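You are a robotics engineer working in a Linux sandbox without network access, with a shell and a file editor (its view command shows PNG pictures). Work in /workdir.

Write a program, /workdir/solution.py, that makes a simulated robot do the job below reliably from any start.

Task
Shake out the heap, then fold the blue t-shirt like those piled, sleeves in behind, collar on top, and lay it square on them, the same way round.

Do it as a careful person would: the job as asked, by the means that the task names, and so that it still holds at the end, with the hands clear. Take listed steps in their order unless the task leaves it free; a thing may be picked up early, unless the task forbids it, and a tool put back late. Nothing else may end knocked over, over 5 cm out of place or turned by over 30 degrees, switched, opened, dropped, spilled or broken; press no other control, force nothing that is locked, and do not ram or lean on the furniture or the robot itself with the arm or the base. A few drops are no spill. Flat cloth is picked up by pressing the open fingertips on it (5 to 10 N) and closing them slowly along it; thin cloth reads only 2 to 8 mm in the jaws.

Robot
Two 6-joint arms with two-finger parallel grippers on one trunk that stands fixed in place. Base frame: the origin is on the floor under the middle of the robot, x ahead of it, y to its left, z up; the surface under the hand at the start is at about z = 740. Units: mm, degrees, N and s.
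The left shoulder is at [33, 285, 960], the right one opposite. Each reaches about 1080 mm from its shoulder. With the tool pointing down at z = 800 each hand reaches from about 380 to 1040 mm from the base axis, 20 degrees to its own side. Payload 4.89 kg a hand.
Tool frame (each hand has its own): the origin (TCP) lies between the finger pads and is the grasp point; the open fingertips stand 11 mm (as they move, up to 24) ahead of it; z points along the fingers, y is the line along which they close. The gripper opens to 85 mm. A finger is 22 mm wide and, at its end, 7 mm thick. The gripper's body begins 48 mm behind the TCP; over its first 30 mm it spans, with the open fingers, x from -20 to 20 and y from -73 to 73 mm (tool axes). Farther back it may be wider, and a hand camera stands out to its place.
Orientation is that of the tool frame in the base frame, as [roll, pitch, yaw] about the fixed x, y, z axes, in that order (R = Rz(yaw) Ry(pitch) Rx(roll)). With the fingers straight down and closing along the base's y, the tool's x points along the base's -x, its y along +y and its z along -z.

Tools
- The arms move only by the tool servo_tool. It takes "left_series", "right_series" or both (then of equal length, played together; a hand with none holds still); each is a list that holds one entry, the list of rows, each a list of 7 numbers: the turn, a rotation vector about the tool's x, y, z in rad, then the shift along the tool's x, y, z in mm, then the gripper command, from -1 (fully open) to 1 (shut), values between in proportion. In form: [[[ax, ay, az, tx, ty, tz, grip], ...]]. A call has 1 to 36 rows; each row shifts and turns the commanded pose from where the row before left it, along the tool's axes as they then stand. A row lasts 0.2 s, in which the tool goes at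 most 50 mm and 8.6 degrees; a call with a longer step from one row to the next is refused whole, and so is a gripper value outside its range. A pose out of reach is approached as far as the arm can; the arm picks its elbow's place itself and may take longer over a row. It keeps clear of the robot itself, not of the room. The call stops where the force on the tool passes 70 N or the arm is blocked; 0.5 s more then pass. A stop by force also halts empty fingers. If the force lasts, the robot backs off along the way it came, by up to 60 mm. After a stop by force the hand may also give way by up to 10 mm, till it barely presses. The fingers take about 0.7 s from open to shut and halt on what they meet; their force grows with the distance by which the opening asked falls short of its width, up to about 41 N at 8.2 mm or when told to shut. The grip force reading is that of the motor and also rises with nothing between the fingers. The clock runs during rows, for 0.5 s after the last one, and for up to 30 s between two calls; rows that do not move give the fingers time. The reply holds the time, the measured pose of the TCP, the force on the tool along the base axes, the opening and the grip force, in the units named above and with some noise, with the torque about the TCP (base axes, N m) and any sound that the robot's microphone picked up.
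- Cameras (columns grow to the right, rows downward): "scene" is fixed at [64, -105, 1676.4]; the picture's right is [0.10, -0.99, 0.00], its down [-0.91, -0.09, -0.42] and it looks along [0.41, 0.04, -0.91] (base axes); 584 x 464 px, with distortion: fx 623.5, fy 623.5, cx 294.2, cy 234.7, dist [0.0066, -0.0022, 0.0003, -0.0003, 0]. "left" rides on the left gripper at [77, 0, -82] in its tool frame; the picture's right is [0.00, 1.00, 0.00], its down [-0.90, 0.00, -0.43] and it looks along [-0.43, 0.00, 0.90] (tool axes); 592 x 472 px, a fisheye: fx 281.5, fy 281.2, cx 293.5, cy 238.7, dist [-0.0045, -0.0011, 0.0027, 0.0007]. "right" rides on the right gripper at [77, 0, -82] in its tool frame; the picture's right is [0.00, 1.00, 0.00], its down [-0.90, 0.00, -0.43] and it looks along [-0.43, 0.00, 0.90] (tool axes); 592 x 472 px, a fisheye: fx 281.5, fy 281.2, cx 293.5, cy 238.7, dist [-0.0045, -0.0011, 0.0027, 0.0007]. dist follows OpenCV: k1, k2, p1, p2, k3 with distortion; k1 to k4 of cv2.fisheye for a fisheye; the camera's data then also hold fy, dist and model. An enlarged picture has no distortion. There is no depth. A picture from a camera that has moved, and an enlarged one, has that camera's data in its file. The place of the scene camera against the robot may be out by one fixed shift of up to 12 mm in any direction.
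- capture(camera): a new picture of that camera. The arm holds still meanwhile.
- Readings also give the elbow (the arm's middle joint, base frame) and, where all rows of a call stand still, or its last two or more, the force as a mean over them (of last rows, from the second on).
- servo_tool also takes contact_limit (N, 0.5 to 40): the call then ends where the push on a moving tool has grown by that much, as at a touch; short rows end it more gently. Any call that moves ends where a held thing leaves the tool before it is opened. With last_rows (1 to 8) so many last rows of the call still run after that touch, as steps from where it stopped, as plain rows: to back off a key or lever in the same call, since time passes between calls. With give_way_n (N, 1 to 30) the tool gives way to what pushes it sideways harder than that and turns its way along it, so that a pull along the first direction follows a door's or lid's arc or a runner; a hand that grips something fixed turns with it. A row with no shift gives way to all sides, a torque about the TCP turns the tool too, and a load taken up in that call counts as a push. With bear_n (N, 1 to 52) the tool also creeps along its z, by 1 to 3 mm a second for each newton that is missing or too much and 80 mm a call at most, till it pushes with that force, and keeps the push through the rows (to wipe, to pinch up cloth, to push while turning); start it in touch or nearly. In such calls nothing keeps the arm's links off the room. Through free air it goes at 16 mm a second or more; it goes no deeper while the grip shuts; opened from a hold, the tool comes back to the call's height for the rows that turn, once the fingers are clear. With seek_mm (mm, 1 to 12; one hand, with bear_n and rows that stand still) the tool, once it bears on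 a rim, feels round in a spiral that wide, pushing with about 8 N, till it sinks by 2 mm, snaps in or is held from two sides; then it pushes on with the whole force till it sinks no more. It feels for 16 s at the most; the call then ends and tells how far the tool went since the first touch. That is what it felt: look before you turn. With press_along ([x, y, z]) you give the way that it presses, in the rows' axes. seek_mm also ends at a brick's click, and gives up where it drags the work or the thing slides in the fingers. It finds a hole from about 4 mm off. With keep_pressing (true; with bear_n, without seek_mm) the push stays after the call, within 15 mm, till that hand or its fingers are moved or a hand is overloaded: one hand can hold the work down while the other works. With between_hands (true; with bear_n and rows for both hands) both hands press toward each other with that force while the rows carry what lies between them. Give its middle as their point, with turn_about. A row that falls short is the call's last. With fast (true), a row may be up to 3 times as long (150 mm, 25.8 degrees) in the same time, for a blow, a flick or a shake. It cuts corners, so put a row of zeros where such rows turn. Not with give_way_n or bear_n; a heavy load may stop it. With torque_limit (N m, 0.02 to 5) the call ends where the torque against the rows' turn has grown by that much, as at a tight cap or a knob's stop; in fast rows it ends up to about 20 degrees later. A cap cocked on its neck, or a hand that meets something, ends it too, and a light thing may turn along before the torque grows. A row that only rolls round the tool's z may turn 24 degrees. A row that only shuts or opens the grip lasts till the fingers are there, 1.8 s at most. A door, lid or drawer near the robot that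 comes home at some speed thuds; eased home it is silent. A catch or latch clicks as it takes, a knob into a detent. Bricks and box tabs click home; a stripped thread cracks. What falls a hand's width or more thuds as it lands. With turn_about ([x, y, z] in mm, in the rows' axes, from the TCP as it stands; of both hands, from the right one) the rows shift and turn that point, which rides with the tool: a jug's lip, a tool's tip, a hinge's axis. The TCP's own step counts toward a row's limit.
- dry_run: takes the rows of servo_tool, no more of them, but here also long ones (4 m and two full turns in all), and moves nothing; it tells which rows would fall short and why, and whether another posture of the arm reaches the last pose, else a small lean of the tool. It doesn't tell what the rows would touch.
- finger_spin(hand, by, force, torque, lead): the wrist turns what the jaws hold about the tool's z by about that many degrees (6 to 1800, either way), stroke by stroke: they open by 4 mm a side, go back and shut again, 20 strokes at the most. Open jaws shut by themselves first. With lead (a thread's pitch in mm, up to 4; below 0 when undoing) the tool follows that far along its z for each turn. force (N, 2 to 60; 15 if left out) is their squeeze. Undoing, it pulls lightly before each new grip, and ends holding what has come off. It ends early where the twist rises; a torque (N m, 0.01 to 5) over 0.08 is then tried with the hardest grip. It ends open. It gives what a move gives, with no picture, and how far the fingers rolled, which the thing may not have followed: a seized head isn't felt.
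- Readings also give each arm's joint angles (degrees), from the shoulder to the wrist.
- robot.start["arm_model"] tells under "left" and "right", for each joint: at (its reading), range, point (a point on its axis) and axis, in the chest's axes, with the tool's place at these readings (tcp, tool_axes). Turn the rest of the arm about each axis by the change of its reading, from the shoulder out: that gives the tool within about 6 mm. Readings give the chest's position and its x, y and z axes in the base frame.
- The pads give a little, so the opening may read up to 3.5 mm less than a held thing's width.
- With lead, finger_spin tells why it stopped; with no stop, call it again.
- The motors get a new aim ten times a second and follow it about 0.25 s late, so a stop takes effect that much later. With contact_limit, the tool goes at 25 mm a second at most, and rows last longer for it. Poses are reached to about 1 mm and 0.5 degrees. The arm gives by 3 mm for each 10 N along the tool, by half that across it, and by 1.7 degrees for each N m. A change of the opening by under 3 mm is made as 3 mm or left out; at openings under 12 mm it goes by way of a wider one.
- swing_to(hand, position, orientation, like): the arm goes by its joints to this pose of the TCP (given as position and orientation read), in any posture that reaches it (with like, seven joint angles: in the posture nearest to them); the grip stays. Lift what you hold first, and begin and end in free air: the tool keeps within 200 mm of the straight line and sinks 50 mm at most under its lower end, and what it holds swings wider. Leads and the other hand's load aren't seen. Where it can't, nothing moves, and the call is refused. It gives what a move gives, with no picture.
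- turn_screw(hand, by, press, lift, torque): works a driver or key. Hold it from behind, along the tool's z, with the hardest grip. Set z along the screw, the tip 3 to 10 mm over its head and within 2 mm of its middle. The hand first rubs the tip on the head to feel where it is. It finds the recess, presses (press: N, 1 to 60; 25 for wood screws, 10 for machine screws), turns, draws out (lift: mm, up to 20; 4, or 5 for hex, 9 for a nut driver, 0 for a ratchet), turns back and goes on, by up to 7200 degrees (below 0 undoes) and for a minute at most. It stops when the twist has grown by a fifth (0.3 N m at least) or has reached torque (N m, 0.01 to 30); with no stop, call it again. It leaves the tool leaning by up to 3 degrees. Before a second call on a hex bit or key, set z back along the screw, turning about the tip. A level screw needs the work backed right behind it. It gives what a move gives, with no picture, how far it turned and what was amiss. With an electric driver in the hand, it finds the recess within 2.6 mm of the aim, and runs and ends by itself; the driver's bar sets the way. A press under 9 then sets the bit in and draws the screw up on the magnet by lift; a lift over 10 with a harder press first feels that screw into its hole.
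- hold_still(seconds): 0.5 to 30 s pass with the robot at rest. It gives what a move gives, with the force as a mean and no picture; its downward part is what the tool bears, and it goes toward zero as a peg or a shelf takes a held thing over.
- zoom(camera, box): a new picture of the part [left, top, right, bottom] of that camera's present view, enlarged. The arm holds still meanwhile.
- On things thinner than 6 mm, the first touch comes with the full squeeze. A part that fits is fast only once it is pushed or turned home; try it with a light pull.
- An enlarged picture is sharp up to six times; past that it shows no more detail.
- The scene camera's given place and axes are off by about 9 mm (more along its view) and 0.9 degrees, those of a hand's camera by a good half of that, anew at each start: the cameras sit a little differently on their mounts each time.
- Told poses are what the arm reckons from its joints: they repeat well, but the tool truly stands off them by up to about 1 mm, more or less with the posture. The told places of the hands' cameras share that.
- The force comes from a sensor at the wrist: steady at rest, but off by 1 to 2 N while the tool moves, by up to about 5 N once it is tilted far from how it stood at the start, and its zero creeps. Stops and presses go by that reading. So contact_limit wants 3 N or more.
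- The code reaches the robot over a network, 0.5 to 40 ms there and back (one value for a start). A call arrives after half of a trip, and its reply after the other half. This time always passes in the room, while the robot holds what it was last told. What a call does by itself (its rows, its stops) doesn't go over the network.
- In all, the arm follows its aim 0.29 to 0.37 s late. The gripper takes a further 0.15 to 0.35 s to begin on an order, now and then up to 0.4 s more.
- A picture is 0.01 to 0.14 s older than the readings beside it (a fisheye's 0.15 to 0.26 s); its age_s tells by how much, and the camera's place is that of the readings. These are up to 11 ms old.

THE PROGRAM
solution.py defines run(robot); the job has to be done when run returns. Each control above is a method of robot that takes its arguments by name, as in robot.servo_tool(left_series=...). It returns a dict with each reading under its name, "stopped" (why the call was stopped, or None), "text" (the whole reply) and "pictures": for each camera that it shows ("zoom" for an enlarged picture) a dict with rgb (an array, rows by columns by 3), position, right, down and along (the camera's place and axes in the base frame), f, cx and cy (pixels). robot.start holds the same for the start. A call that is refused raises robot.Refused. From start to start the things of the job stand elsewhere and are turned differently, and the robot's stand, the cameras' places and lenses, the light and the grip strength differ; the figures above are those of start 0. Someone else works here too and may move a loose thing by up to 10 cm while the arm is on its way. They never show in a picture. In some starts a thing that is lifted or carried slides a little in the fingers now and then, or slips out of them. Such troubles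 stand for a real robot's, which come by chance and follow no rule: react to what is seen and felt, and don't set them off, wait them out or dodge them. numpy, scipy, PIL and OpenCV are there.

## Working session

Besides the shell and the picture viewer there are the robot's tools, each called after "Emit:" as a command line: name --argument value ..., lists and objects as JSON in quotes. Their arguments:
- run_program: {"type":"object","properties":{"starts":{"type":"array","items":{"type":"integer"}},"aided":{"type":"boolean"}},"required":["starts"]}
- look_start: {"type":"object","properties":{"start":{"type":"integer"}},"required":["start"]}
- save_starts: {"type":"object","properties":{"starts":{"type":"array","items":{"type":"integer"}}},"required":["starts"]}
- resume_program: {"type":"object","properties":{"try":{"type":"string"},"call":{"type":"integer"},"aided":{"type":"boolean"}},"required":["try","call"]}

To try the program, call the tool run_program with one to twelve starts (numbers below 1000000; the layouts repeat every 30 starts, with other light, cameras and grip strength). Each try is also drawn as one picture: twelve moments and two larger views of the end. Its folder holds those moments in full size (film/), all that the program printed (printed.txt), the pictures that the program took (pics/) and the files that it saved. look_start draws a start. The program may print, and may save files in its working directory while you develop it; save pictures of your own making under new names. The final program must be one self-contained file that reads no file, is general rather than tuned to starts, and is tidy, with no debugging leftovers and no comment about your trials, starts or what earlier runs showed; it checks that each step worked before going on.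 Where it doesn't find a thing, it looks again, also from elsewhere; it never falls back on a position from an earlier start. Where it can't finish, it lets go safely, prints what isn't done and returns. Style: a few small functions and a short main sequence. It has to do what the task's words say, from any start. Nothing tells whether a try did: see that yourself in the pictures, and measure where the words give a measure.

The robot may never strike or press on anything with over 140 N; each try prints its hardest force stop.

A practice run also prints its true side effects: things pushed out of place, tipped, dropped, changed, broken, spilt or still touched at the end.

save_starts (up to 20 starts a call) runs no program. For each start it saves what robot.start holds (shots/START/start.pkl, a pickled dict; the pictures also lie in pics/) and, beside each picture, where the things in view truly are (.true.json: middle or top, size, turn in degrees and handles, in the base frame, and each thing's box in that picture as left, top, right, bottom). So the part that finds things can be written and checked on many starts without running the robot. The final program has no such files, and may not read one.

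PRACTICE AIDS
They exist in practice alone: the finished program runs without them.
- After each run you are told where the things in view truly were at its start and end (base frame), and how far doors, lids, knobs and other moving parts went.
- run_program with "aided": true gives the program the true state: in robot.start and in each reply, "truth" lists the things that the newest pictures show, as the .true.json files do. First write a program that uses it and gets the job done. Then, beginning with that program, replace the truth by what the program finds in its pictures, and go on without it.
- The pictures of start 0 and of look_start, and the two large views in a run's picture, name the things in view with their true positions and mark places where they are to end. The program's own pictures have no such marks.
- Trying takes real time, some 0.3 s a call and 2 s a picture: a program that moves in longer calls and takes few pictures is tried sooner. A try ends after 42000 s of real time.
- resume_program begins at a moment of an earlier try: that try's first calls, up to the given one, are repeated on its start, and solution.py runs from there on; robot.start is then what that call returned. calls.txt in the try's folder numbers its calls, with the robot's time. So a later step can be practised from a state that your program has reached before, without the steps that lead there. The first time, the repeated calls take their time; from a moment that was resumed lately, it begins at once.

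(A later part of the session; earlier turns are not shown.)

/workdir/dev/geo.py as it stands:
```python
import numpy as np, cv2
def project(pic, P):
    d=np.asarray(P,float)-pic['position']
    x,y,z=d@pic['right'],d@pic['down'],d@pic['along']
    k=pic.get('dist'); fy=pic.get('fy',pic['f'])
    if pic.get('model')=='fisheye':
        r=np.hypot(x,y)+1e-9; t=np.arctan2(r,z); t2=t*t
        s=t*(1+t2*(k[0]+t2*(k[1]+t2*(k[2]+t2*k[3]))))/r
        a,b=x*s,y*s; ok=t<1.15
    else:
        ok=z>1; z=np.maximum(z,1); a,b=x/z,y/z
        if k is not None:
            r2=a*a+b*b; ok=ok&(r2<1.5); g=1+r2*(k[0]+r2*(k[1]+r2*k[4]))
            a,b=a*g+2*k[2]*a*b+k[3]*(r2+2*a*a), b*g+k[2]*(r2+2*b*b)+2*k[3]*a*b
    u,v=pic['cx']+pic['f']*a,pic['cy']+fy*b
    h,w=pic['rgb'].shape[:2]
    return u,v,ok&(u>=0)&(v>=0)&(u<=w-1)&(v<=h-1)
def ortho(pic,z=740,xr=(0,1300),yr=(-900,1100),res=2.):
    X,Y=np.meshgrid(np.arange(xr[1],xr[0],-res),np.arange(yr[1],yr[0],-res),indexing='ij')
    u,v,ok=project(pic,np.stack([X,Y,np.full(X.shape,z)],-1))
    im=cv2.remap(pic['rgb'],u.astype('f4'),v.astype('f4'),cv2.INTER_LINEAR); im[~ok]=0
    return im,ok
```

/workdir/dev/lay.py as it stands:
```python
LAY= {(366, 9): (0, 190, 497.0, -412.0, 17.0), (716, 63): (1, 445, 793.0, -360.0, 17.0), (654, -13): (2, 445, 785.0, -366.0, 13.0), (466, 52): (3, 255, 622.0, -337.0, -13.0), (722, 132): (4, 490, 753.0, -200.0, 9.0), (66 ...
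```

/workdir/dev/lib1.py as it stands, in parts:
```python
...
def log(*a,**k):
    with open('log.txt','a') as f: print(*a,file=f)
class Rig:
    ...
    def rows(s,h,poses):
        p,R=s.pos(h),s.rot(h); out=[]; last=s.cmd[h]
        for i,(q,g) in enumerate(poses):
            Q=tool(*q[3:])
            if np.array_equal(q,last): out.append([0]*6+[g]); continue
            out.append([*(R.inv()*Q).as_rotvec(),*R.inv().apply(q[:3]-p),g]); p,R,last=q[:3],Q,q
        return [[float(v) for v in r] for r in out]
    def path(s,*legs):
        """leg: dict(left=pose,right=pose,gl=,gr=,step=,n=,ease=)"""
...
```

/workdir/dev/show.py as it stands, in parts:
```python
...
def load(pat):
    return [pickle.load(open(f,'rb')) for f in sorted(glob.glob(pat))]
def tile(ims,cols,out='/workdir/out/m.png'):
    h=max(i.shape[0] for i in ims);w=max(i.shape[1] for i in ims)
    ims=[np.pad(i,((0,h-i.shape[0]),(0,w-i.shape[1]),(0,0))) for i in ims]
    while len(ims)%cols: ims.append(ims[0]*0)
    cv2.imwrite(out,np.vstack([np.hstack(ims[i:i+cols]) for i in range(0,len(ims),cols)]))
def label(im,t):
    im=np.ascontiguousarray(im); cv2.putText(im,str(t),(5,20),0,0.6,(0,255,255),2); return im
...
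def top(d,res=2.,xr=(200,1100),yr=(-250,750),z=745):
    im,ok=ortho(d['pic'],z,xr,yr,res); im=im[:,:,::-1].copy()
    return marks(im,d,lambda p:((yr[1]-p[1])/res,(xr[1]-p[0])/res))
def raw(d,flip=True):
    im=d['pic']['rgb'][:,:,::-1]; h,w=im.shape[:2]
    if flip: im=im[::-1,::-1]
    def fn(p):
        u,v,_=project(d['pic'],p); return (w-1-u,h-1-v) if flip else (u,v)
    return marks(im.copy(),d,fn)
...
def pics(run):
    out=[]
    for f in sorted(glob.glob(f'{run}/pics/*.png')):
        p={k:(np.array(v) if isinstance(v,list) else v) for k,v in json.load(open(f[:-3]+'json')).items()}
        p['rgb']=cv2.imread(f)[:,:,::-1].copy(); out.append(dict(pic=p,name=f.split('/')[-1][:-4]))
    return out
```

Emit:
run_program --starts '[10,11,12,13,14,15,16,17,18,19]' --aided true

```text
start 10: the program ran to its end; ended at 5 s after 9 calls; force stops 0; side effects: none; picture: runs/008_start10/film.png
truly, at the start (base frame, mm): blue works t-shirt middle [604.0, 39.0, 786.0], its own corners (two of the hem, then the upper outer ends) [[677.0, -39.0, 742.0], [655.0, -10.0, 741.0], [709.0, 37.0, 770.0], [702.0, 24.0, 744.0]], the middle of its top edge [559.0, 82.0, 819.0], 12% lying open; folded blue t-shirt middle [724.0, -276.0, 777.0], turned -71.0 degrees; folded blue t-shirt middle [734.0, -269.0, 757.0], turned -74.0 degrees; shirt board middle [718.0, -274.0, 744.0], turned -72.0 degrees
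truly, at the end (base frame, mm): blue works t-shirt middle [604.0, 39.0, 786.0], its own corners (two of the hem, then the upper outer ends) [[677.0, -39.0, 742.0], [655.0, -10.0, 741.0], [709.0, 37.0, 770.0], [702.0, 24.0, 744.0]], the middle of its top edge [559.0, 82.0, 819.0], 12% lying open; folded blue t-shirt middle [724.0, -276.0, 777.0], turned -71.0 degrees; folded blue t-shirt middle [734.0, -269.0, 757.0], turned -74.0 degrees

start 11: the program ran to its end; ended at 5 s after 9 calls; force stops 0; side effects: none; picture: runs/008_start11/film.png
truly, at the start (base frame, mm): blue works t-shirt middle [418.0, 34.0, 786.0], its own corners (two of the hem, then the upper outer ends) [[507.0, -25.0, 742.0], [479.0, -2.0, 741.0], [521.0, 55.0, 770.0], [518.0, 42.0, 744.0]], the middle of its top edge [365.0, 66.0, 819.0], 13% lying open; folded blue t-shirt middle [548.0, -408.0, 777.0], turned -71.0 degrees; folded blue t-shirt middle [559.0, -402.0, 757.0], turned -74.0 degrees; shirt board middle [543.0, -406.0, 744.0], turned -72.0 degrees
truly, at the end (base frame, mm): blue works t-shirt middle [418.0, 34.0, 786.0], its own corners (two of the hem, then the upper outer ends) [[507.0, -25.0, 742.0], [479.0, -2.0, 741.0], [521.0, 55.0, 770.0], [518.0, 42.0, 744.0]], the middle of its top edge [365.0, 66.0, 819.0], 13% lying open; folded blue t-shirt middle [548.0, -408.0, 777.0], turned -71.0 degrees; folded blue t-shirt middle [559.0, -402.0, 757.0], turned -74.0 degrees; shirt board middle [543.0, -406.0, 744.0], turned -72.0 degrees

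start 12: the program ran to its end; ended at 5 s after 9 calls; force stops 0; side effects: none; picture: runs/008_start12/film.png
truly, at the start (base frame, mm): blue works t-shirt middle [628.0, 112.0, 786.0], its own corners (two of the hem, then the upper outer ends) [[734.0, 109.0, 742.0], [698.0, 114.0, 741.0], [703.0, 185.0, 770.0], [707.0, 171.0, 744.0]], the middle of its top edge [565.0, 110.0, 819.0], 13% lying open; folded blue t-shirt middle [719.0, -312.0, 777.0], turned -96.0 degrees; folded blue t-shirt middle [735.0, -315.0, 757.0], turned -98.0 degrees; shirt board middle [715.0, -307.0, 744.0], turned -97.0 degrees
truly, at the end (base frame, mm): blue works t-shirt middle [628.0, 112.0, 786.0], its own corners (two of the hem, then the upper outer ends) [[734.0, 109.0, 742.0], [698.0, 114.0, 741.0], [703.0, 185.0, 770.0], [707.0, 171.0, 744.0]], the middle of its top edge [565.0, 110.0, 819.0], 13% lying open; folded blue t-shirt middle [719.0, -312.0, 777.0], turned -96.0 degrees; folded blue t-shirt middle [735.0, -315.0, 757.0], turned -98.0 degrees

start 13: the program ran to its end; ended at 8 s after 9 calls; force stops 0; side effects: none; picture: runs/008_start13/film.png
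truly, at the start (base frame, mm): blue works t-shirt middle [545.0, 34.0, 786.0], its own corners (two of the hem, then the upper outer ends) [[629.0, -31.0, 742.0], [603.0, -6.0, 741.0], [649.0, 48.0, 770.0], [644.0, 35.0, 744.0]], the middle of its top edge [494.0, 70.0, 819.0], 13% lying open; folded blue t-shirt middle [631.0, -276.0, 777.0], turned -91.0 degrees; folded blue t-shirt middle [647.0, -274.0, 757.0], turned -94.0 degrees; shirt board middle [626.0, -272.0, 744.0], turned -93.0 degrees
truly, at the end (base frame, mm): blue works t-shirt middle [545.0, 34.0, 786.0], its own corners (two of the hem, then the upper outer ends) [[629.0, -31.0, 742.0], [603.0, -6.0, 741.0], [649.0, 48.0, 770.0], [644.0, 35.0, 744.0]], the middle of its top edge [494.0, 70.0, 819.0], 13% lying open; folded blue t-shirt middle [631.0, -276.0, 777.0], turned -91.0 degrees; folded blue t-shirt middle [647.0, -274.0, 757.0], turned -94.0 degrees; shirt board middle [626.0, -272.0, 744.0], turned -93.0 degrees

start 14: the program ran to its end; ended at 5 s after 9 calls; force stops 0; side effects: none; picture: runs/008_start14/film.png
truly, at the start (base frame, mm): blue works t-shirt middle [676.0, 209.0, 786.0], its own corners (two of the hem, then the upper outer ends) [[778.0, 177.0, 742.0], [745.0, 192.0, 741.0], [769.0, 258.0, 770.0], [769.0, 244.0, 744.0]], the middle of its top edge [616.0, 225.0, 819.0], 13% lying open; folded blue t-shirt middle [817.0, -107.0, 777.0], turned -91.0 degrees; folded blue t-shirt middle [833.0, -105.0, 757.0], turned -94.0 degrees; shirt board middle [812.0, -102.0, 744.0], turned -93.0 degrees
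truly, at the end (base frame, mm): blue works t-shirt middle [676.0, 209.0, 786.0], its own corners (two of the hem, then the upper outer ends) [[778.0, 177.0, 742.0], [745.0, 192.0, 741.0], [769.0, 258.0, 770.0], [769.0, 244.0, 744.0]], the middle of its top edge [616.0, 225.0, 819.0], 13% lying open

start 15: the program ran to its end; ended at 5 s after 9 calls; force stops 0; side effects: none; picture: runs/008_start15/film.png
truly, at the start (base frame, mm): blue works t-shirt middle [395.0, -168.0, 786.0], its own corners (two of the hem, then the upper outer ends) [[486.0, -223.0, 742.0], [457.0, -201.0, 741.0], [496.0, -141.0, 770.0], [494.0, -155.0, 744.0]], the middle of its top edge [340.0, -138.0, 819.0], 12% lying open; folded blue t-shirt middle [532.0, -537.0, 777.0], turned -85.0 degrees; folded blue t-shirt middle [547.0, -527.0, 757.0], turned -88.0 degrees; shirt board middle [527.0, -533.0, 744.0], turned -86.0 degrees
truly, at the end (base frame, mm): blue works t-shirt middle [395.0, -168.0, 786.0], its own corners (two of the hem, then the upper outer ends) [[486.0, -223.0, 742.0], [457.0, -201.0, 741.0], [496.0, -141.0, 770.0], [494.0, -155.0, 744.0]], the middle of its top edge [340.0, -138.0, 819.0], 12% lying open; folded blue t-shirt middle [532.0, -537.0, 777.0], turned -85.0 degrees; folded blue t-shirt middle [547.0, -527.0, 757.0], turned -88.0 degrees

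start 16: the program ran to its end; ended at 5 s after 9 calls; force stops 0; side effects: none; picture: runs/008_start16/film.png
truly, at the start (base frame, mm): blue works t-shirt middle [714.0, 80.0, 786.0], its own corners (two of the hem, then the upper outer ends) [[817.0, 51.0, 742.0], [784.0, 65.0, 741.0], [805.0, 133.0, 771.0], [806.0, 118.0, 744.0]], the middle of its top edge [654.0, 94.0, 819.0], 12% lying open; folded blue t-shirt middle [742.0, -363.0, 777.0], turned -79.0 degrees; folded blue t-shirt middle [755.0, -350.0, 757.0], turned -81.0 degrees; shirt board middle [737.0, -360.0, 744.0], turned -80.0 degrees
truly, at the end (base frame, mm): blue works t-shirt middle [714.0, 80.0, 786.0], its own corners (two of the hem, then the upper outer ends) [[817.0, 51.0, 742.0], [784.0, 65.0, 741.0], [805.0, 133.0, 771.0], [806.0, 118.0, 744.0]], the middle of its top edge [654.0, 94.0, 819.0], 12% lying open; folded blue t-shirt middle [742.0, -363.0, 777.0], turned -79.0 degrees

start 17: the program ran to its end; ended at 5 s after 9 calls; force stops 0; side effects: none; picture: runs/008_start17/film.png
truly, at the start (base frame, mm): blue works t-shirt middle [403.0, -110.0, 786.0], its own corners (two of the hem, then the upper outer ends) [[506.0, -140.0, 742.0], [472.0, -126.0, 741.0], [495.0, -59.0, 770.0], [496.0, -73.0, 744.0]], the middle of its top edge [343.0, -95.0, 819.0], 12% lying open; folded blue t-shirt middle [559.0, -408.0, 777.0], turned -88.0 degrees; folded blue t-shirt middle [575.0, -401.0, 757.0], turned -90.0 degrees; shirt board middle [554.0, -404.0, 744.0], turned -89.0 degrees
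truly, at the end (base frame, mm): blue works t-shirt middle [403.0, -110.0, 786.0], its own corners (two of the hem, then the upper outer ends) [[506.0, -140.0, 742.0], [472.0, -126.0, 741.0], [495.0, -59.0, 770.0], [496.0, -73.0, 744.0]], the middle of its top edge [343.0, -95.0, 819.0], 12% lying open; folded blue t-shirt middle [559.0, -408.0, 777.0], turned -88.0 degrees; folded blue t-shirt middle [575.0, -401.0, 757.0], turned -90.0 degrees; shirt board middle [554.0, -404.0, 744.0], turned -89.0 degrees

start 18: the program ran to its end; ended at 5 s after 9 calls; force stops 0; side effects: none; picture: runs/008_start18/film.png
truly, at the start (base frame, mm): blue works t-shirt middle [462.0, -51.0, 786.0], its own corners (two of the hem, then the upper outer ends) [[564.0, -83.0, 742.0], [531.0, -68.0, 741.0], [555.0, -2.0, 770.0], [555.0, -16.0, 744.0]], the middle of its top edge [402.0, -35.0, 819.0], 13% lying open; folded blue t-shirt middle [521.0, -439.0, 777.0], turned -93.0 degrees; folded blue t-shirt middle [538.0, -440.0, 757.0], turned -95.0 degrees; shirt board middle [517.0, -435.0, 744.0], turned -94.0 degrees
truly, at the end (base frame, mm): blue works t-shirt middle [462.0, -51.0, 786.0], its own corners (two of the hem, then the upper outer ends) [[564.0, -83.0, 742.0], [531.0, -68.0, 741.0], [555.0, -2.0, 770.0], [555.0, -16.0, 744.0]], the middle of its top edge [402.0, -35.0, 819.0], 13% lying open; folded blue t-shirt middle [521.0, -439.0, 777.0], turned -93.0 degrees; folded blue t-shirt middle [538.0, -440.0, 757.0], turned -95.0 degrees; shirt board middle [517.0, -435.0, 744.0], turned -94.0 degrees

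start 19: the program ran to its end; ended at 5 s after 9 calls; force stops 0; side effects: none; picture: runs/008_start19/film.png
truly, at the start (base frame, mm): blue works t-shirt middle [534.0, -61.0, 786.0], its own corners (two of the hem, then the upper outer ends) [[632.0, -102.0, 742.0], [601.0, -84.0, 741.0], [630.0, -20.0, 770.0], [629.0, -34.0, 744.0]], the middle of its top edge [475.0, -40.0, 819.0], 12% lying open; folded blue t-shirt middle [656.0, -354.0, 777.0], turned -99.0 degrees; folded blue t-shirt middle [671.0, -353.0, 757.0], turned -102.0 degrees; shirt board middle [652.0, -349.0, 744.0], turned -100.0 degrees
truly, at the end (base frame, mm): blue works t-shirt middle [534.0, -61.0, 786.0], its own corners (two of the hem, then the upper outer ends) [[632.0, -102.0, 742.0], [601.0, -84.0, 741.0], [630.0, -20.0, 770.0], [629.0, -34.0, 744.0]], the middle of its top edge [475.0, -40.0, 819.0], 12% lying open; folded blue t-shirt middle [656.0, -354.0, 777.0], turned -99.0 degrees; folded blue t-shirt middle [671.0, -353.0, 757.0], turned -102.0 degrees; shirt board middle [652.0, -349.0, 744.0], turned -100.0 degrees
```

Emit:
run_program --starts '[20,21,22,23,24,25,26,27,28,29]' --aided true

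```text
start 20: the program ran to its end; ended at 6 s after 9 calls; force stops 0; side effects: none; picture: runs/009_start20/film.png
truly, at the start (base frame, mm): blue works t-shirt middle [524.0, -74.0, 786.0], its own corners (two of the hem, then the upper outer ends) [[627.0, -102.0, 742.0], [594.0, -89.0, 741.0], [615.0, -21.0, 770.0], [616.0, -35.0, 744.0]], the middle of its top edge [464.0, -60.0, 819.0], 12% lying open; folded blue t-shirt middle [633.0, -411.0, 777.0], turned -83.0 degrees; folded blue t-shirt middle [647.0, -398.0, 757.0], turned -85.0 degrees; shirt board middle [628.0, -408.0, 744.0], turned -84.0 degrees
truly, at the end (base frame, mm): blue works t-shirt middle [524.0, -74.0, 786.0], its own corners (two of the hem, then the upper outer ends) [[627.0, -102.0, 742.0], [594.0, -89.0, 741.0], [615.0, -21.0, 770.0], [616.0, -35.0, 744.0]], the middle of its top edge [464.0, -60.0, 819.0], 12% lying open; folded blue t-shirt middle [633.0, -411.0, 777.0], turned -83.0 degrees; folded blue t-shirt middle [647.0, -398.0, 757.0], turned -85.0 degrees; shirt board middle [628.0, -408.0, 744.0], turned -84.0 degrees

start 21: the program ran to its end; ended at 6 s after 9 calls; force stops 0; side effects: none; picture: runs/009_start21/film.png
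truly, at the start (base frame, mm): blue works t-shirt middle [488.0, 72.0, 786.0], its own corners (two of the hem, then the upper outer ends) [[592.0, 50.0, 742.0], [558.0, 61.0, 741.0], [575.0, 130.0, 770.0], [577.0, 116.0, 744.0]], the middle of its top edge [426.0, 81.0, 819.0], 12% lying open; folded blue t-shirt middle [500.0, -349.0, 777.0], turned -96.0 degrees; folded blue t-shirt middle [516.0, -351.0, 757.0], turned -99.0 degrees; shirt board middle [496.0, -345.0, 744.0], turned -97.0 degrees
truly, at the end (base frame, mm): blue works t-shirt middle [488.0, 72.0, 786.0], its own corners (two of the hem, then the upper outer ends) [[592.0, 50.0, 742.0], [558.0, 61.0, 741.0], [575.0, 130.0, 770.0], [577.0, 116.0, 744.0]], the middle of its top edge [426.0, 81.0, 819.0], 12% lying open; folded blue t-shirt middle [500.0, -349.0, 777.0], turned -96.0 degrees; folded blue t-shirt middle [516.0, -351.0, 757.0], turned -99.0 degrees; shirt board middle [496.0, -345.0, 744.0], turned -97.0 degrees

start 22: the program ran to its end; ended at 5 s after 9 calls; force stops 0; side effects: none; picture: runs/009_start22/film.png
truly, at the start (base frame, mm): blue works t-shirt middle [480.0, -94.0, 786.0], its own corners (two of the hem, then the upper outer ends) [[570.0, -152.0, 742.0], [542.0, -129.0, 741.0], [583.0, -71.0, 770.0], [580.0, -85.0, 744.0]], the middle of its top edge [427.0, -62.0, 819.0], 13% lying open; folded blue t-shirt middle [601.0, -406.0, 777.0], turned -71.0 degrees; folded blue t-shirt middle [612.0, -399.0, 757.0], turned -74.0 degrees; shirt board middle [596.0, -403.0, 744.0], turned -72.0 degrees
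truly, at the end (base frame, mm): blue works t-shirt middle [480.0, -94.0, 786.0], its own corners (two of the hem, then the upper outer ends) [[570.0, -152.0, 742.0], [542.0, -129.0, 741.0], [583.0, -71.0, 770.0], [580.0, -85.0, 744.0]], the middle of its top edge [427.0, -62.0, 819.0], 13% lying open; folded blue t-shirt middle [601.0, -406.0, 777.0], turned -71.0 degrees; folded blue t-shirt middle [612.0, -399.0, 757.0], turned -74.0 degrees; shirt board middle [596.0, -403.0, 744.0], turned -72.0 degrees

start 23: the program ran to its end; ended at 5 s after 9 calls; force stops 0; side effects: none; picture: runs/009_start23/film.png
truly, at the start (base frame, mm): blue works t-shirt middle [536.0, -70.0, 786.0], its own corners (two of the hem, then the upper outer ends) [[632.0, -117.0, 742.0], [602.0, -97.0, 741.0], [635.0, -35.0, 770.0], [633.0, -49.0, 744.0]], the middle of its top edge [479.0, -46.0, 819.0], 12% lying open; folded blue t-shirt middle [658.0, -343.0, 777.0], turned -99.0 degrees; folded blue t-shirt middle [674.0, -342.0, 757.0], turned -102.0 degrees; shirt board middle [654.0, -339.0, 744.0], turned -101.0 degrees
truly, at the end (base frame, mm): blue works t-shirt middle [536.0, -70.0, 786.0], its own corners (two of the hem, then the upper outer ends) [[632.0, -117.0, 742.0], [602.0, -97.0, 741.0], [635.0, -35.0, 770.0], [633.0, -49.0, 744.0]], the middle of its top edge [479.0, -46.0, 819.0], 12% lying open; folded blue t-shirt middle [658.0, -343.0, 777.0], turned -99.0 degrees; folded blue t-shirt middle [674.0, -342.0, 757.0], turned -102.0 degrees; shirt board middle [654.0, -339.0, 744.0], turned -101.0 degrees

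start 24: the program ran to its end; ended at 7 s after 9 calls; force stops 0; side effects: none; picture: runs/009_start24/film.png
truly, at the start (base frame, mm): blue works t-shirt middle [402.0, -159.0, 786.0], its own corners (two of the hem, then the upper outer ends) [[489.0, -221.0, 742.0], [462.0, -197.0, 741.0], [506.0, -140.0, 771.0], [502.0, -154.0, 744.0]], the middle of its top edge [350.0, -125.0, 819.0], 13% lying open; folded blue t-shirt middle [459.0, -433.0, 777.0], turned -79.0 degrees; folded blue t-shirt middle [472.0, -419.0, 757.0], turned -82.0 degrees; shirt board middle [454.0, -430.0, 744.0], turned -80.0 degrees
truly, at the end (base frame, mm): blue works t-shirt middle [402.0, -159.0, 786.0], its own corners (two of the hem, then the upper outer ends) [[489.0, -221.0, 742.0], [462.0, -197.0, 741.0], [506.0, -140.0, 771.0], [502.0, -154.0, 744.0]], the middle of its top edge [350.0, -125.0, 819.0], 13% lying open; folded blue t-shirt middle [459.0, -433.0, 777.0], turned -79.0 degrees; folded blue t-shirt middle [472.0, -419.0, 757.0], turned -82.0 degrees; shirt board middle [454.0, -430.0, 744.0], turned -80.0 degrees

start 25: the program ran to its end; ended at 5 s after 9 calls; force stops 0; side effects: none; picture: runs/009_start25/film.png
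truly, at the start (base frame, mm): blue works t-shirt middle [556.0, 79.0, 786.0], its own corners (two of the hem, then the upper outer ends) [[631.0, 3.0, 742.0], [609.0, 32.0, 741.0], [661.0, 80.0, 770.0], [655.0, 67.0, 744.0]], the middle of its top edge [510.0, 121.0, 819.0], 13% lying open; folded blue t-shirt middle [680.0, -337.0, 777.0], turned -77.0 degrees; folded blue t-shirt middle [693.0, -325.0, 757.0], turned -80.0 degrees; shirt board middle [675.0, -334.0, 744.0], turned -79.0 degrees
truly, at the end (base frame, mm): blue works t-shirt middle [556.0, 79.0, 786.0], its own corners (two of the hem, then the upper outer ends) [[631.0, 3.0, 742.0], [609.0, 32.0, 741.0], [661.0, 80.0, 770.0], [655.0, 67.0, 744.0]], the middle of its top edge [510.0, 121.0, 819.0], 13% lying open; folded blue t-shirt middle [680.0, -337.0, 777.0], turned -77.0 degrees; folded blue t-shirt middle [693.0, -325.0, 757.0], turned -80.0 degrees; shirt board middle [675.0, -334.0, 744.0], turned -79.0 degrees

start 26: the program ran to its end; ended at 8 s after 9 calls; force stops 0; side effects: none; picture: runs/009_start26/film.png
truly, at the start (base frame, mm): blue works t-shirt middle [356.0, -78.0, 786.0], its own corners (two of the hem, then the upper outer ends) [[429.0, -156.0, 742.0], [407.0, -127.0, 741.0], [461.0, -80.0, 770.0], [454.0, -93.0, 744.0]], the middle of its top edge [311.0, -35.0, 819.0], 12% lying open; folded blue t-shirt middle [430.0, -522.0, 777.0], turned -93.0 degrees; folded blue t-shirt middle [447.0, -523.0, 757.0], turned -96.0 degrees; shirt board middle [426.0, -518.0, 744.0], turned -94.0 degrees
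truly, at the end (base frame, mm): blue works t-shirt middle [356.0, -78.0, 786.0], its own corners (two of the hem, then the upper outer ends) [[429.0, -156.0, 742.0], [407.0, -127.0, 741.0], [461.0, -80.0, 770.0], [454.0, -93.0, 744.0]], the middle of its top edge [311.0, -35.0, 819.0], 12% lying open; folded blue t-shirt middle [430.0, -522.0, 777.0], turned -93.0 degrees; folded blue t-shirt middle [447.0, -523.0, 757.0], turned -96.0 degrees

start 27: the program ran to its end; ended at 5 s after 9 calls; force stops 0; side effects: none; picture: runs/009_start27/film.png
truly, at the start (base frame, mm): blue works t-shirt middle [441.0, -71.0, 786.0], its own corners (two of the hem, then the upper outer ends) [[548.0, -82.0, 742.0], [512.0, -74.0, 741.0], [522.0, -4.0, 770.0], [526.0, -18.0, 744.0]], the middle of its top edge [379.0, -67.0, 819.0], 12% lying open; folded blue t-shirt middle [540.0, -422.0, 777.0], turned -95.0 degrees; folded blue t-shirt middle [556.0, -425.0, 757.0], turned -98.0 degrees; shirt board middle [536.0, -417.0, 744.0], turned -97.0 degrees
truly, at the end (base frame, mm): blue works t-shirt middle [441.0, -71.0, 786.0], its own corners (two of the hem, then the upper outer ends) [[548.0, -82.0, 742.0], [512.0, -74.0, 741.0], [522.0, -4.0, 770.0], [526.0, -18.0, 744.0]], the middle of its top edge [379.0, -67.0, 819.0], 12% lying open; folded blue t-shirt middle [540.0, -422.0, 777.0], turned -95.0 degrees; folded blue t-shirt middle [556.0, -425.0, 757.0], turned -98.0 degrees; shirt board middle [536.0, -417.0, 744.0], turned -97.0 degrees

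start 28: the program ran to its end; ended at 6 s after 9 calls; force stops 0; side effects: none; picture: runs/009_start28/film.png
truly, at the start (base frame, mm): blue works t-shirt middle [457.0, -47.0, 786.0], its own corners (two of the hem, then the upper outer ends) [[564.0, -46.0, 742.0], [528.0, -43.0, 741.0], [529.0, 28.0, 770.0], [534.0, 15.0, 744.0]], the middle of its top edge [395.0, -51.0, 819.0], 12% lying open; folded blue t-shirt middle [549.0, -411.0, 777.0], turned -106.0 degrees; folded blue t-shirt middle [564.0, -404.0, 757.0], turned -108.0 degrees; shirt board middle [546.0, -406.0, 744.0], turned -107.0 degrees
truly, at the end (base frame, mm): blue works t-shirt middle [457.0, -47.0, 786.0], its own corners (two of the hem, then the upper outer ends) [[564.0, -46.0, 742.0], [528.0, -43.0, 741.0], [529.0, 28.0, 770.0], [534.0, 15.0, 744.0]], the middle of its top edge [395.0, -51.0, 819.0], 12% lying open; folded blue t-shirt middle [549.0, -411.0, 777.0], turned -106.0 degrees; folded blue t-shirt middle [564.0, -404.0, 757.0], turned -108.0 degrees; shirt board middle [546.0, -406.0, 744.0], turned -107.0 degrees

start 29: the program ran to its end; ended at 5 s after 9 calls; force stops 0; side effects: none; picture: runs/009_start29/film.png
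truly, at the start (base frame, mm): blue works t-shirt middle [478.0, 27.0, 786.0], its own corners (two of the hem, then the upper outer ends) [[566.0, -34.0, 742.0], [538.0, -10.0, 741.0], [581.0, 46.0, 770.0], [578.0, 33.0, 744.0]], the middle of its top edge [426.0, 60.0, 819.0], 13% lying open; folded blue t-shirt middle [562.0, -308.0, 777.0], turned -85.0 degrees; folded blue t-shirt middle [576.0, -297.0, 757.0], turned -87.0 degrees; shirt board middle [557.0, -304.0, 744.0], turned -86.0 degrees
truly, at the end (base frame, mm): blue works t-shirt middle [478.0, 27.0, 786.0], its own corners (two of the hem, then the upper outer ends) [[566.0, -34.0, 742.0], [538.0, -10.0, 741.0], [581.0, 46.0, 770.0], [578.0, 33.0, 744.0]], the middle of its top edge [426.0, 60.0, 819.0], 13% lying open; folded blue t-shirt middle [562.0, -308.0, 777.0], turned -85.0 degrees; folded blue t-shirt middle [576.0, -297.0, 757.0], turned -87.0 degrees; shirt board middle [557.0, -304.0, 744.0], turned -86.0 degrees
```

```bash
cd /workdir; for s in 007_start0 007_start9 008_start10 009_start20; do grep -E 'begin|end' runs/$s/log.txt | tr '\n' ' '; echo; done; ls runs/007_start0/pics | head -30 | tr '\n' ' '; python3 - <<'E'
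import sys,glob; sys.path.insert(0,'dev')
from show import *
ims=[]
for s in (3,4,19,26):
    r=glob.glob(f'runs/00[789]_start{s}')[0]
    for d in pics(r):
        if d['name'] in('002_left','005_left','008_left'): ims.append(label(cv2.resize(raw(d),None,fx=.8,fy=.8),f"{s} {d['name']}"))
tile(ims,3)
E
```

```text
begin 1798474110.6808438 end 1798474134.1662977 
begin 1798474035.4727788 end 1798474075.4608934 
begin 1798474215.7982569 end 1798474236.8458254 
begin 1798474279.6590645 end 1798474303.9811947 
000_left.json 000_left.png 000_right.json 000_right.png 000_scene.json 000_scene.png 002_left.json 002_left.png 003_right.json 003_right.png 005_left.json 005_left.png 006_right.json 006_right.png 009_left.json 009_left.png 010_right.json 010_right.png 
```

View /workdir/out/m.png

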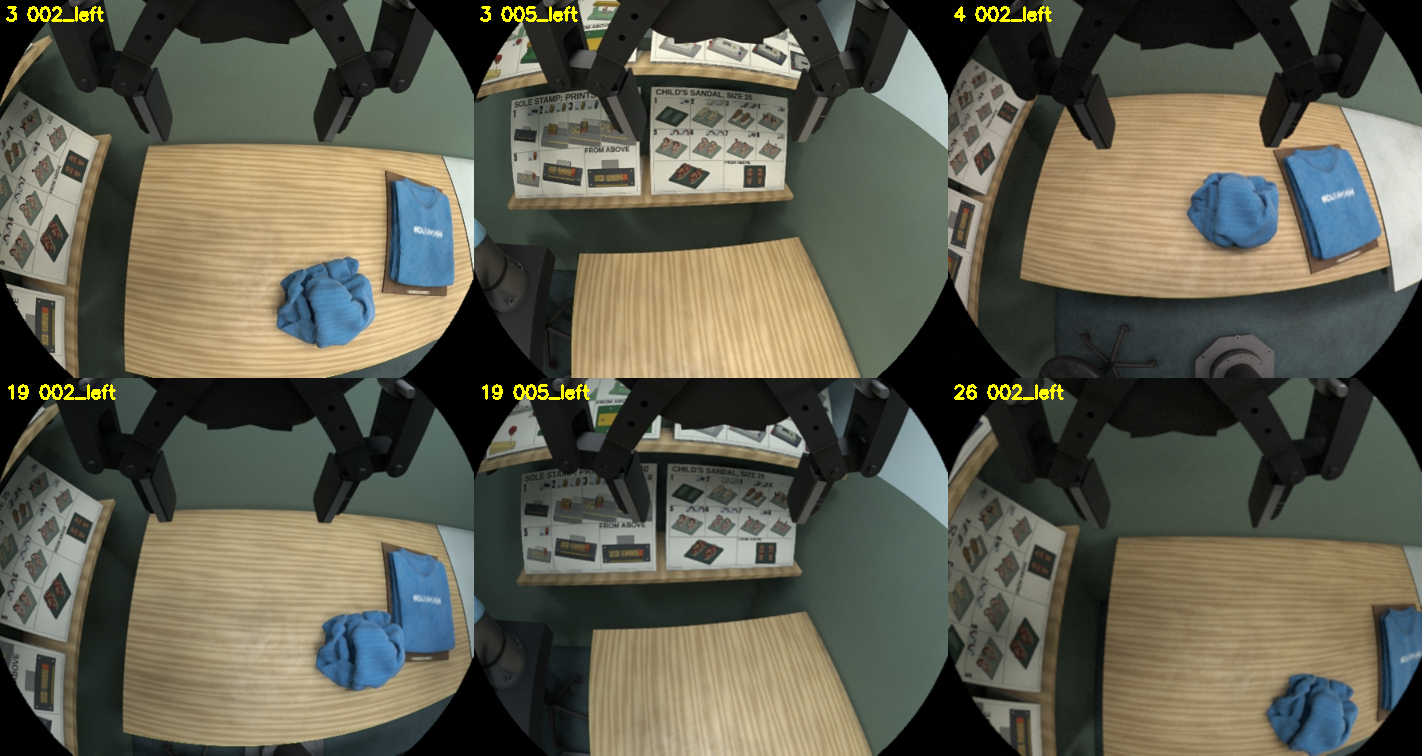

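```bash
cd /workdir; python3 - <<'E'
import sys,glob,pickle; sys.path.insert(0,'dev')
from show import *
from lay import LAY
L={v[0]:v for v in LAY.values()}
t0=None
for s in range(30):
    r=glob.glob(f'runs/00[789]_start{s}')[0]
    tt=[float(l.split()[1]) for l in open(r+'/log.txt') if l[:3] in('beg','end')]
    t0=t0 or tt[0]-80
    P={d['name']:d['pic'] for d in pics(r)}
    ms=[]
    for n in('002_left','003_right'):
        im,ok=ortho(P[n],740,(0,1400),(-1000,1000),2.)
        f=im.astype(float)+1; ms.append((f[...,0]>1.25*f[...,2])&(f[...,0]>1.03*f[...,1])&ok)
    m=cv2.morphologyEx((ms[0]|ms[1]).astype('u1'),cv2.MORPH_OPEN,np.ones((9,9)))
    n,lab,st,_=cv2.connectedComponentsWithStats(m); k=1+np.argmax(st[1:,4]); m=lab==k
    cols=np.nonzero(m.sum(0)>60)[0]; rows=np.nonzero(m.sum(1)>60)[0]
    lf={t['name'][:6]:t['centre'] for _,_,T in pickle.load(open(r+'/truth.pkl','rb')) for t in T if 'shirt' not in t['name']}
    yl=1000-2*cols[0]
    print(s,[round(t-t0) for t in tt],'x',1400-2*rows[-1],1400-2*rows[0],'y',1000-2*cols[-1],yl,'pile',L[s][2]-(1400-2*rows[-1]),yl-L[s][3],L[s][4],'leaf',lf.get('sandal',[0,0,0])[1]-yl,lf if s==3 else '')
E
```

```text
0 [80, 103] x 192 892 y -634 574 pile 305.0 986.0 17.0 leaf -574 
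1 [6, 41] x 444 1146 y -584 626 pile 349.0 986.0 17.0 leaf -626 
2 [8, 45] x 436 1156 y -590 660 pile 349.0 1026.0 13.0 leaf -660 
3 [7, 43] x 238 950 y -640 588 pile 384.0 925.0 -13.0 leaf -588 {}
4 [79, 107] x 490 1196 y -436 766 pile 263.0 966.0 9.0 leaf -766 
5 [6, 41] x 388 1100 y -530 686 pile 297.0 1005.0 11.0 leaf -686 
6 [79, 103] x 442 1148 y -586 622 pile 271.0 987.0 9.0 leaf -622 
7 [78, 102] x 188 902 y -634 606 pile 314.0 1016.0 -12.0 leaf -606 
8 [5, 37] x 288 1002 y -652 568 pile 348.0 927.0 14.0 leaf -568 
9 [5, 45] x 346 1046 y -492 702 pile 306.0 907.0 2.0 leaf -702 
10 [185, 206] x 390 1100 y -544 660 pile 334.0 936.0 19.0 leaf -660 
11 [155, 179] x 186 898 y -652 582 pile 362.0 990.0 19.0 leaf -582 
12 [155, 177] x 376 1094 y -548 672 pile 343.0 984.0 -6.0 leaf -672 
13 [184, 208] x 278 996 y -534 684 pile 353.0 960.0 -1.0 leaf -684 
14 [188, 208] x 436 1150 y -392 818 pile 381.0 925.0 -1.0 leaf -818 
15 [154, 177] x 188 890 y -726 476 pile 344.0 1013.0 5.0 leaf -476 
16 [185, 203] x 436 1142 y -580 632 pile 306.0 995.0 11.0 leaf -632 
17 [153, 175] x 190 908 y -676 554 pile 369.0 962.0 2.0 leaf -554 
18 [155, 177] x 198 902 y -648 566 pile 323.0 1005.0 -3.0 leaf -566 
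19 [154, 177] x 298 1002 y -624 584 pile 358.0 938.0 -9.0 leaf -584 
20 [249, 273] x 298 996 y -640 576 pile 335.0 987.0 7.0 leaf -576 
21 [256, 279] x 242 962 y -606 622 pile 258.0 971.0 -6.0 leaf -622 
22 [288, 306] x 242 940 y -680 528 pile 359.0 934.0 19.0 leaf -528 
23 [256, 279] x 292 1004 y -640 576 pile 366.0 919.0 -9.0 leaf -576 
24 [255, 282] x 192 900 y -722 480 pile 267.0 913.0 11.0 leaf -480 
25 [256, 281] x 326 1042 y -610 624 pile 354.0 961.0 13.0 leaf -624 
26 [290, 315] x 198 888 y -730 474 pile 232.0 996.0 -3.0 leaf -474 
27 [280, 300] x 242 936 y -626 576 pile 298.0 998.0 -5.0 leaf -576 
28 [290, 312] x 194 894 y -624 568 pile 355.0 979.0 -16.0 leaf -568 
29 [256, 279] x 298 998 y -542 662 pile 264.0 970.0 5.0 leaf -662 
```

```bash
cd /workdir; cat >> dev/geo.py <<'E'
def ray(pic,u,v):
    a=(np.asarray(u,float)-pic['cx'])/pic['f']; b=(np.asarray(v,float)-pic['cy'])/pic.get('fy',pic['f'])
    if pic.get('model')=='fisheye':
        k=pic['dist']; r=np.hypot(a,b)+1e-9; t=r
        for _ in range(4): t2=t*t; t=r/(1+t2*(k[0]+t2*(k[1]+t2*(k[2]+t2*k[3]))))
        a,b,c=a*np.sin(t)/r,b*np.sin(t)/r,np.cos(t)
    else: c=np.ones_like(a)
    d=np.stack([a,b,c],-1)@np.array([pic['right'],pic['down'],pic['along']])
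    return d/np.linalg.norm(d,axis=-1,keepdims=True)
def meet(rays):
    A=np.zeros((3,3));b=np.zeros(3)
    for o,d in rays: M=np.eye(3)-np.outer(d,d);A+=M;b+=M@o
    return np.linalg.solve(A,b)
E
python3 - <<'E'
import sys,glob,pickle; sys.path.insert(0,'dev')
from show import *
for s,a,b in((3,(108,135),(319,195)),(19,(118,498-378),(327,572-378)),(3,(149,146),(325,238))):
    P={d['name']:d['pic'] for d in pics(glob.glob(f'runs/00[789]_start{s}')[0])}
    f=lambda n,p:(P[n]['position'],ray(P[n],591-p[0]/.8,471-p[1]/.8))
    print(s,meet([f('002_left',a),f('005_left',b)]))
print([ (k,v.shape if hasattr(v,'shape') else v) for k,v in P['002_left'].items()])
E
grep -n "leant\|blocked" runs/006_*/printed.txt | cut -c1-200; grep -B3 -A12 "the arm was blocked" runs/006_start19/printed.txt | head -14 | cut -c1-250
```

```text
3 [793.03973543 533.33744658 988.35332153]
19 [ 743.46334636  451.9290234  1069.2125283 ]
3 [826.88161585 475.82435049 893.83663516]
[('position', (3,)), ('right', (3,)), ('down', (3,)), ('along', (3,)), ('f', 281.5), ('cx', 293.5), ('cy', 238.7), ('fy', 281.2), ('dist', (4,)), ('model', 'fisheye'), ('age_s', 0.23), ('rgb', (472, 592, 3))]
runs/006_start19/printed.txt:11:#22 lay rows 24 t=35.3 (+2.6) real 119 | l [ 589.6  565.  1027.1] err191/90 F[-2.6, 0.4, 3.6] w1.5 gf27.6 | r [ 590.9  -89.5 1024.5] err132/90 F[-2.8, 2.2, 2.5] w4.5 gf
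runs/006_start19/printed.txt:31:the left forearm leant on something, up to 99 N
runs/006_start19/printed.txt:35:stopped in row 11 (left hand): the arm was blocked; the commanded pose is now the measured one
span 657.0
#14 spread rows 19 t=30.6 (+9.2) real 490 | l [ 600.6  564.3 1330.4] err1/0 F[-1.6, 0.1, 0.2] w1.5 gf27.5 | r [ 599.3  -92.2 1330.1] err1/0 F[0.7, 1.8, -0.3] w4.5 gf9.1 
#18 shake rows 6 t=32.7 (+2.1) real 84 | l [ 600.2  564.3 1331.7] err1/0 F[-1.1, -0.2, 0.1] w1.5 gf27.8 | r [ 599.8  -92.  1331.4] err1/0 F[0.5, 0.8, -0.2] w4.5 gf9.4 
#22 lay rows 24 t=35.3 (+2.6) real 119 | l [ 589.6  565.  1027.1] err191/90 F[-2.6, 0.4, 3.6] w1.5 gf27.6 | r [ 590.9  -89.5 1024.5] err132/90 F[-2.8, 2.2, 2.5] w4.5 gf8.9 stopped in row 11 (left hand): the arm was blocked; the commanded pose is now 
time: 35.3
left_position: [589.6, 565.0, 1027.1]
left_orientation: [-172.0, 4.8, -89.6]
left_force: [-2.6, 0.4, 3.6]
left_torque: [-0.13, -0.26, -0.03]
left_grip_width: 1.5
left_grasp_force: 27.6
left_joint angles: [-28.9, 4.2, 0.0, 106.0, 119.4, 90.5, 61.0]
left_elbow: [91.1, 429.1, 1384.0]
right_position: [590.9, -89.5, 1024.5]
```

```bash
cd /workdir; for s in 8 9 25 20 13 29 19 21 23 27; do echo $s $(grep -E "^start|span" runs/006_start$s/printed.txt | tr '\n' ' ') $(grep -E "lift|swap|spread" runs/006_start$s/printed.txt | grep -oE " w[0-9.]+" | tr '\n' ' '); done; python3 - <<'E'
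import sys,glob; sys.path.insert(0,'dev')
from show import *
ims=[]
for s in (8,9,25,20,13,29):
    D=pics(f'runs/006_start{s}')
    sel=[d for d in D if d['name'][:3]!='000']
    print(s,[d['name'] for d in sel][:8])
    for d in [sel[0],sel[3],sel[4],[d for d in sel if 'left' in d['name']][-1]]:
        ims.append(label(cv2.resize(raw(d),None,fx=.5,fy=.5),f"{s} {d['name']}"))
tile(ims,4)
E
```

```text
8 start 8 hem span 112.0 w85.1 w8.8 w4.5 w84.8 w4.0 w8.0
9 start 9 diag span 422.0 w85.2 w10.0 w3.6 w85.2 w3.6 w7.2
25 start 25 drag w85.1 w10.3 w3.4 w85.1
20 start 20 hem span 299.0 w85.3 w9.4 w2.9 w85.3 w2.9 w0.0
13 start 13 hem span 335.0 w85.3 w8.1 w2.7 w85.3 w2.7 w0.0
29 start 29 diag span 641.0 w85.2 w8.0 w2.4 w85.2 w2.4 w2.4
19 start 19 diag span 657.0 w85.2 w8.8 w1.5 w85.2 w1.5 w4.5
21 start 21 drag w85.2 w7.9 w1.7 w84.7
23 start 23 drag w85.1 w7.0 w1.9 w85.1
27 start 27 drag w85.2 w9.2 w2.4 w85.2
8 ['004_left', '005_scene', '007_left', '010_right', '012_right', '013_scene', '015_right', '018_left']
9 ['004_left', '005_scene', '007_left', '010_right', '012_right', '013_scene', '015_right', '018_left']
25 ['004_left', '005_scene', '007_left', '010_right', '012_right', '013_scene', '016_left', '017_right']
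20 ['004_left', '005_scene', '007_left', '010_right', '012_right', '013_scene', '015_right', '018_left']
13 ['004_left', '005_scene', '007_left', '010_right', '012_right', '013_scene', '015_right', '018_left']
29 ['004_left', '005_scene', '007_left', '010_right', '012_right', '013_scene', '015_right', '018_left']
```

View /workdir/out/m.png

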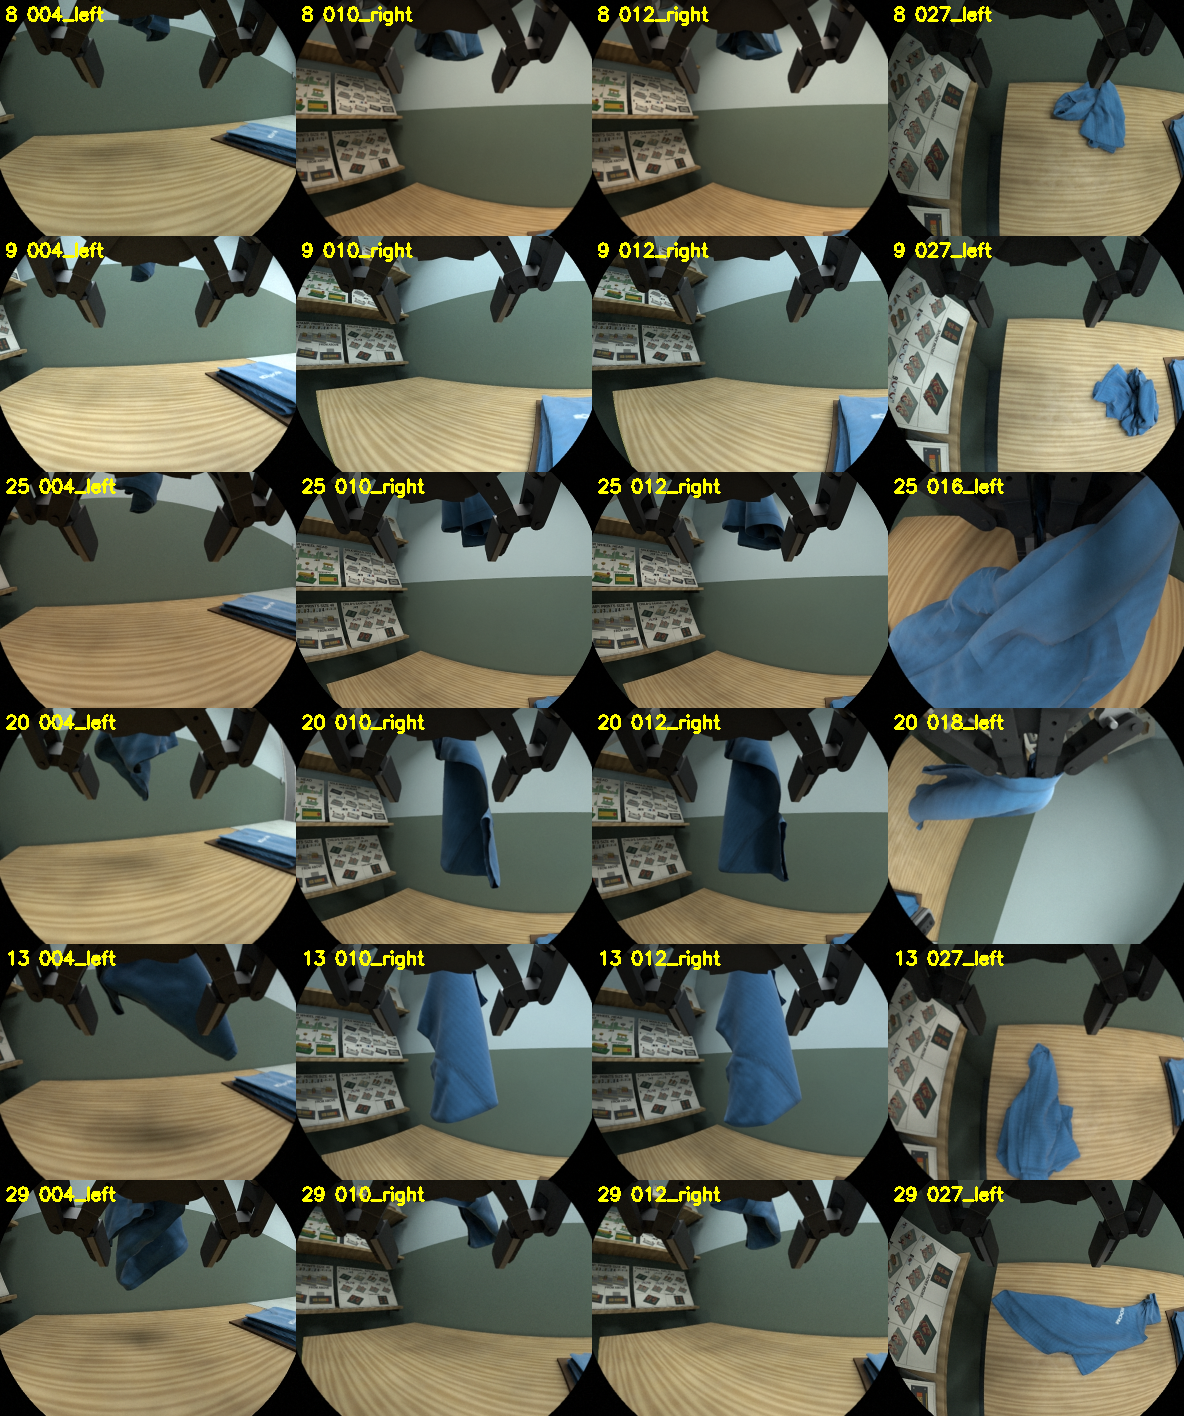

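```bash
cd /workdir; python3 - <<'E'
import sys,glob; sys.path.insert(0,'dev')
from show import *
ims=[]
for s in (29,5):
    D={d['name']:d for d in pics(f'runs/006_start{s}')}
    for n in ('015_right','022_left','024_scene'):
        ims.append(label(cv2.resize(raw(D[n],'scene' not in n),None,fx=.75,fy=.75),f"{s} {n}"))
    ims.append(cv2.resize(top(D['028_right'],2,(250,1000),(-250,700)),None,fx=.93,fy=.93))
tile(ims,4)
E
```

```text
(no output)
```

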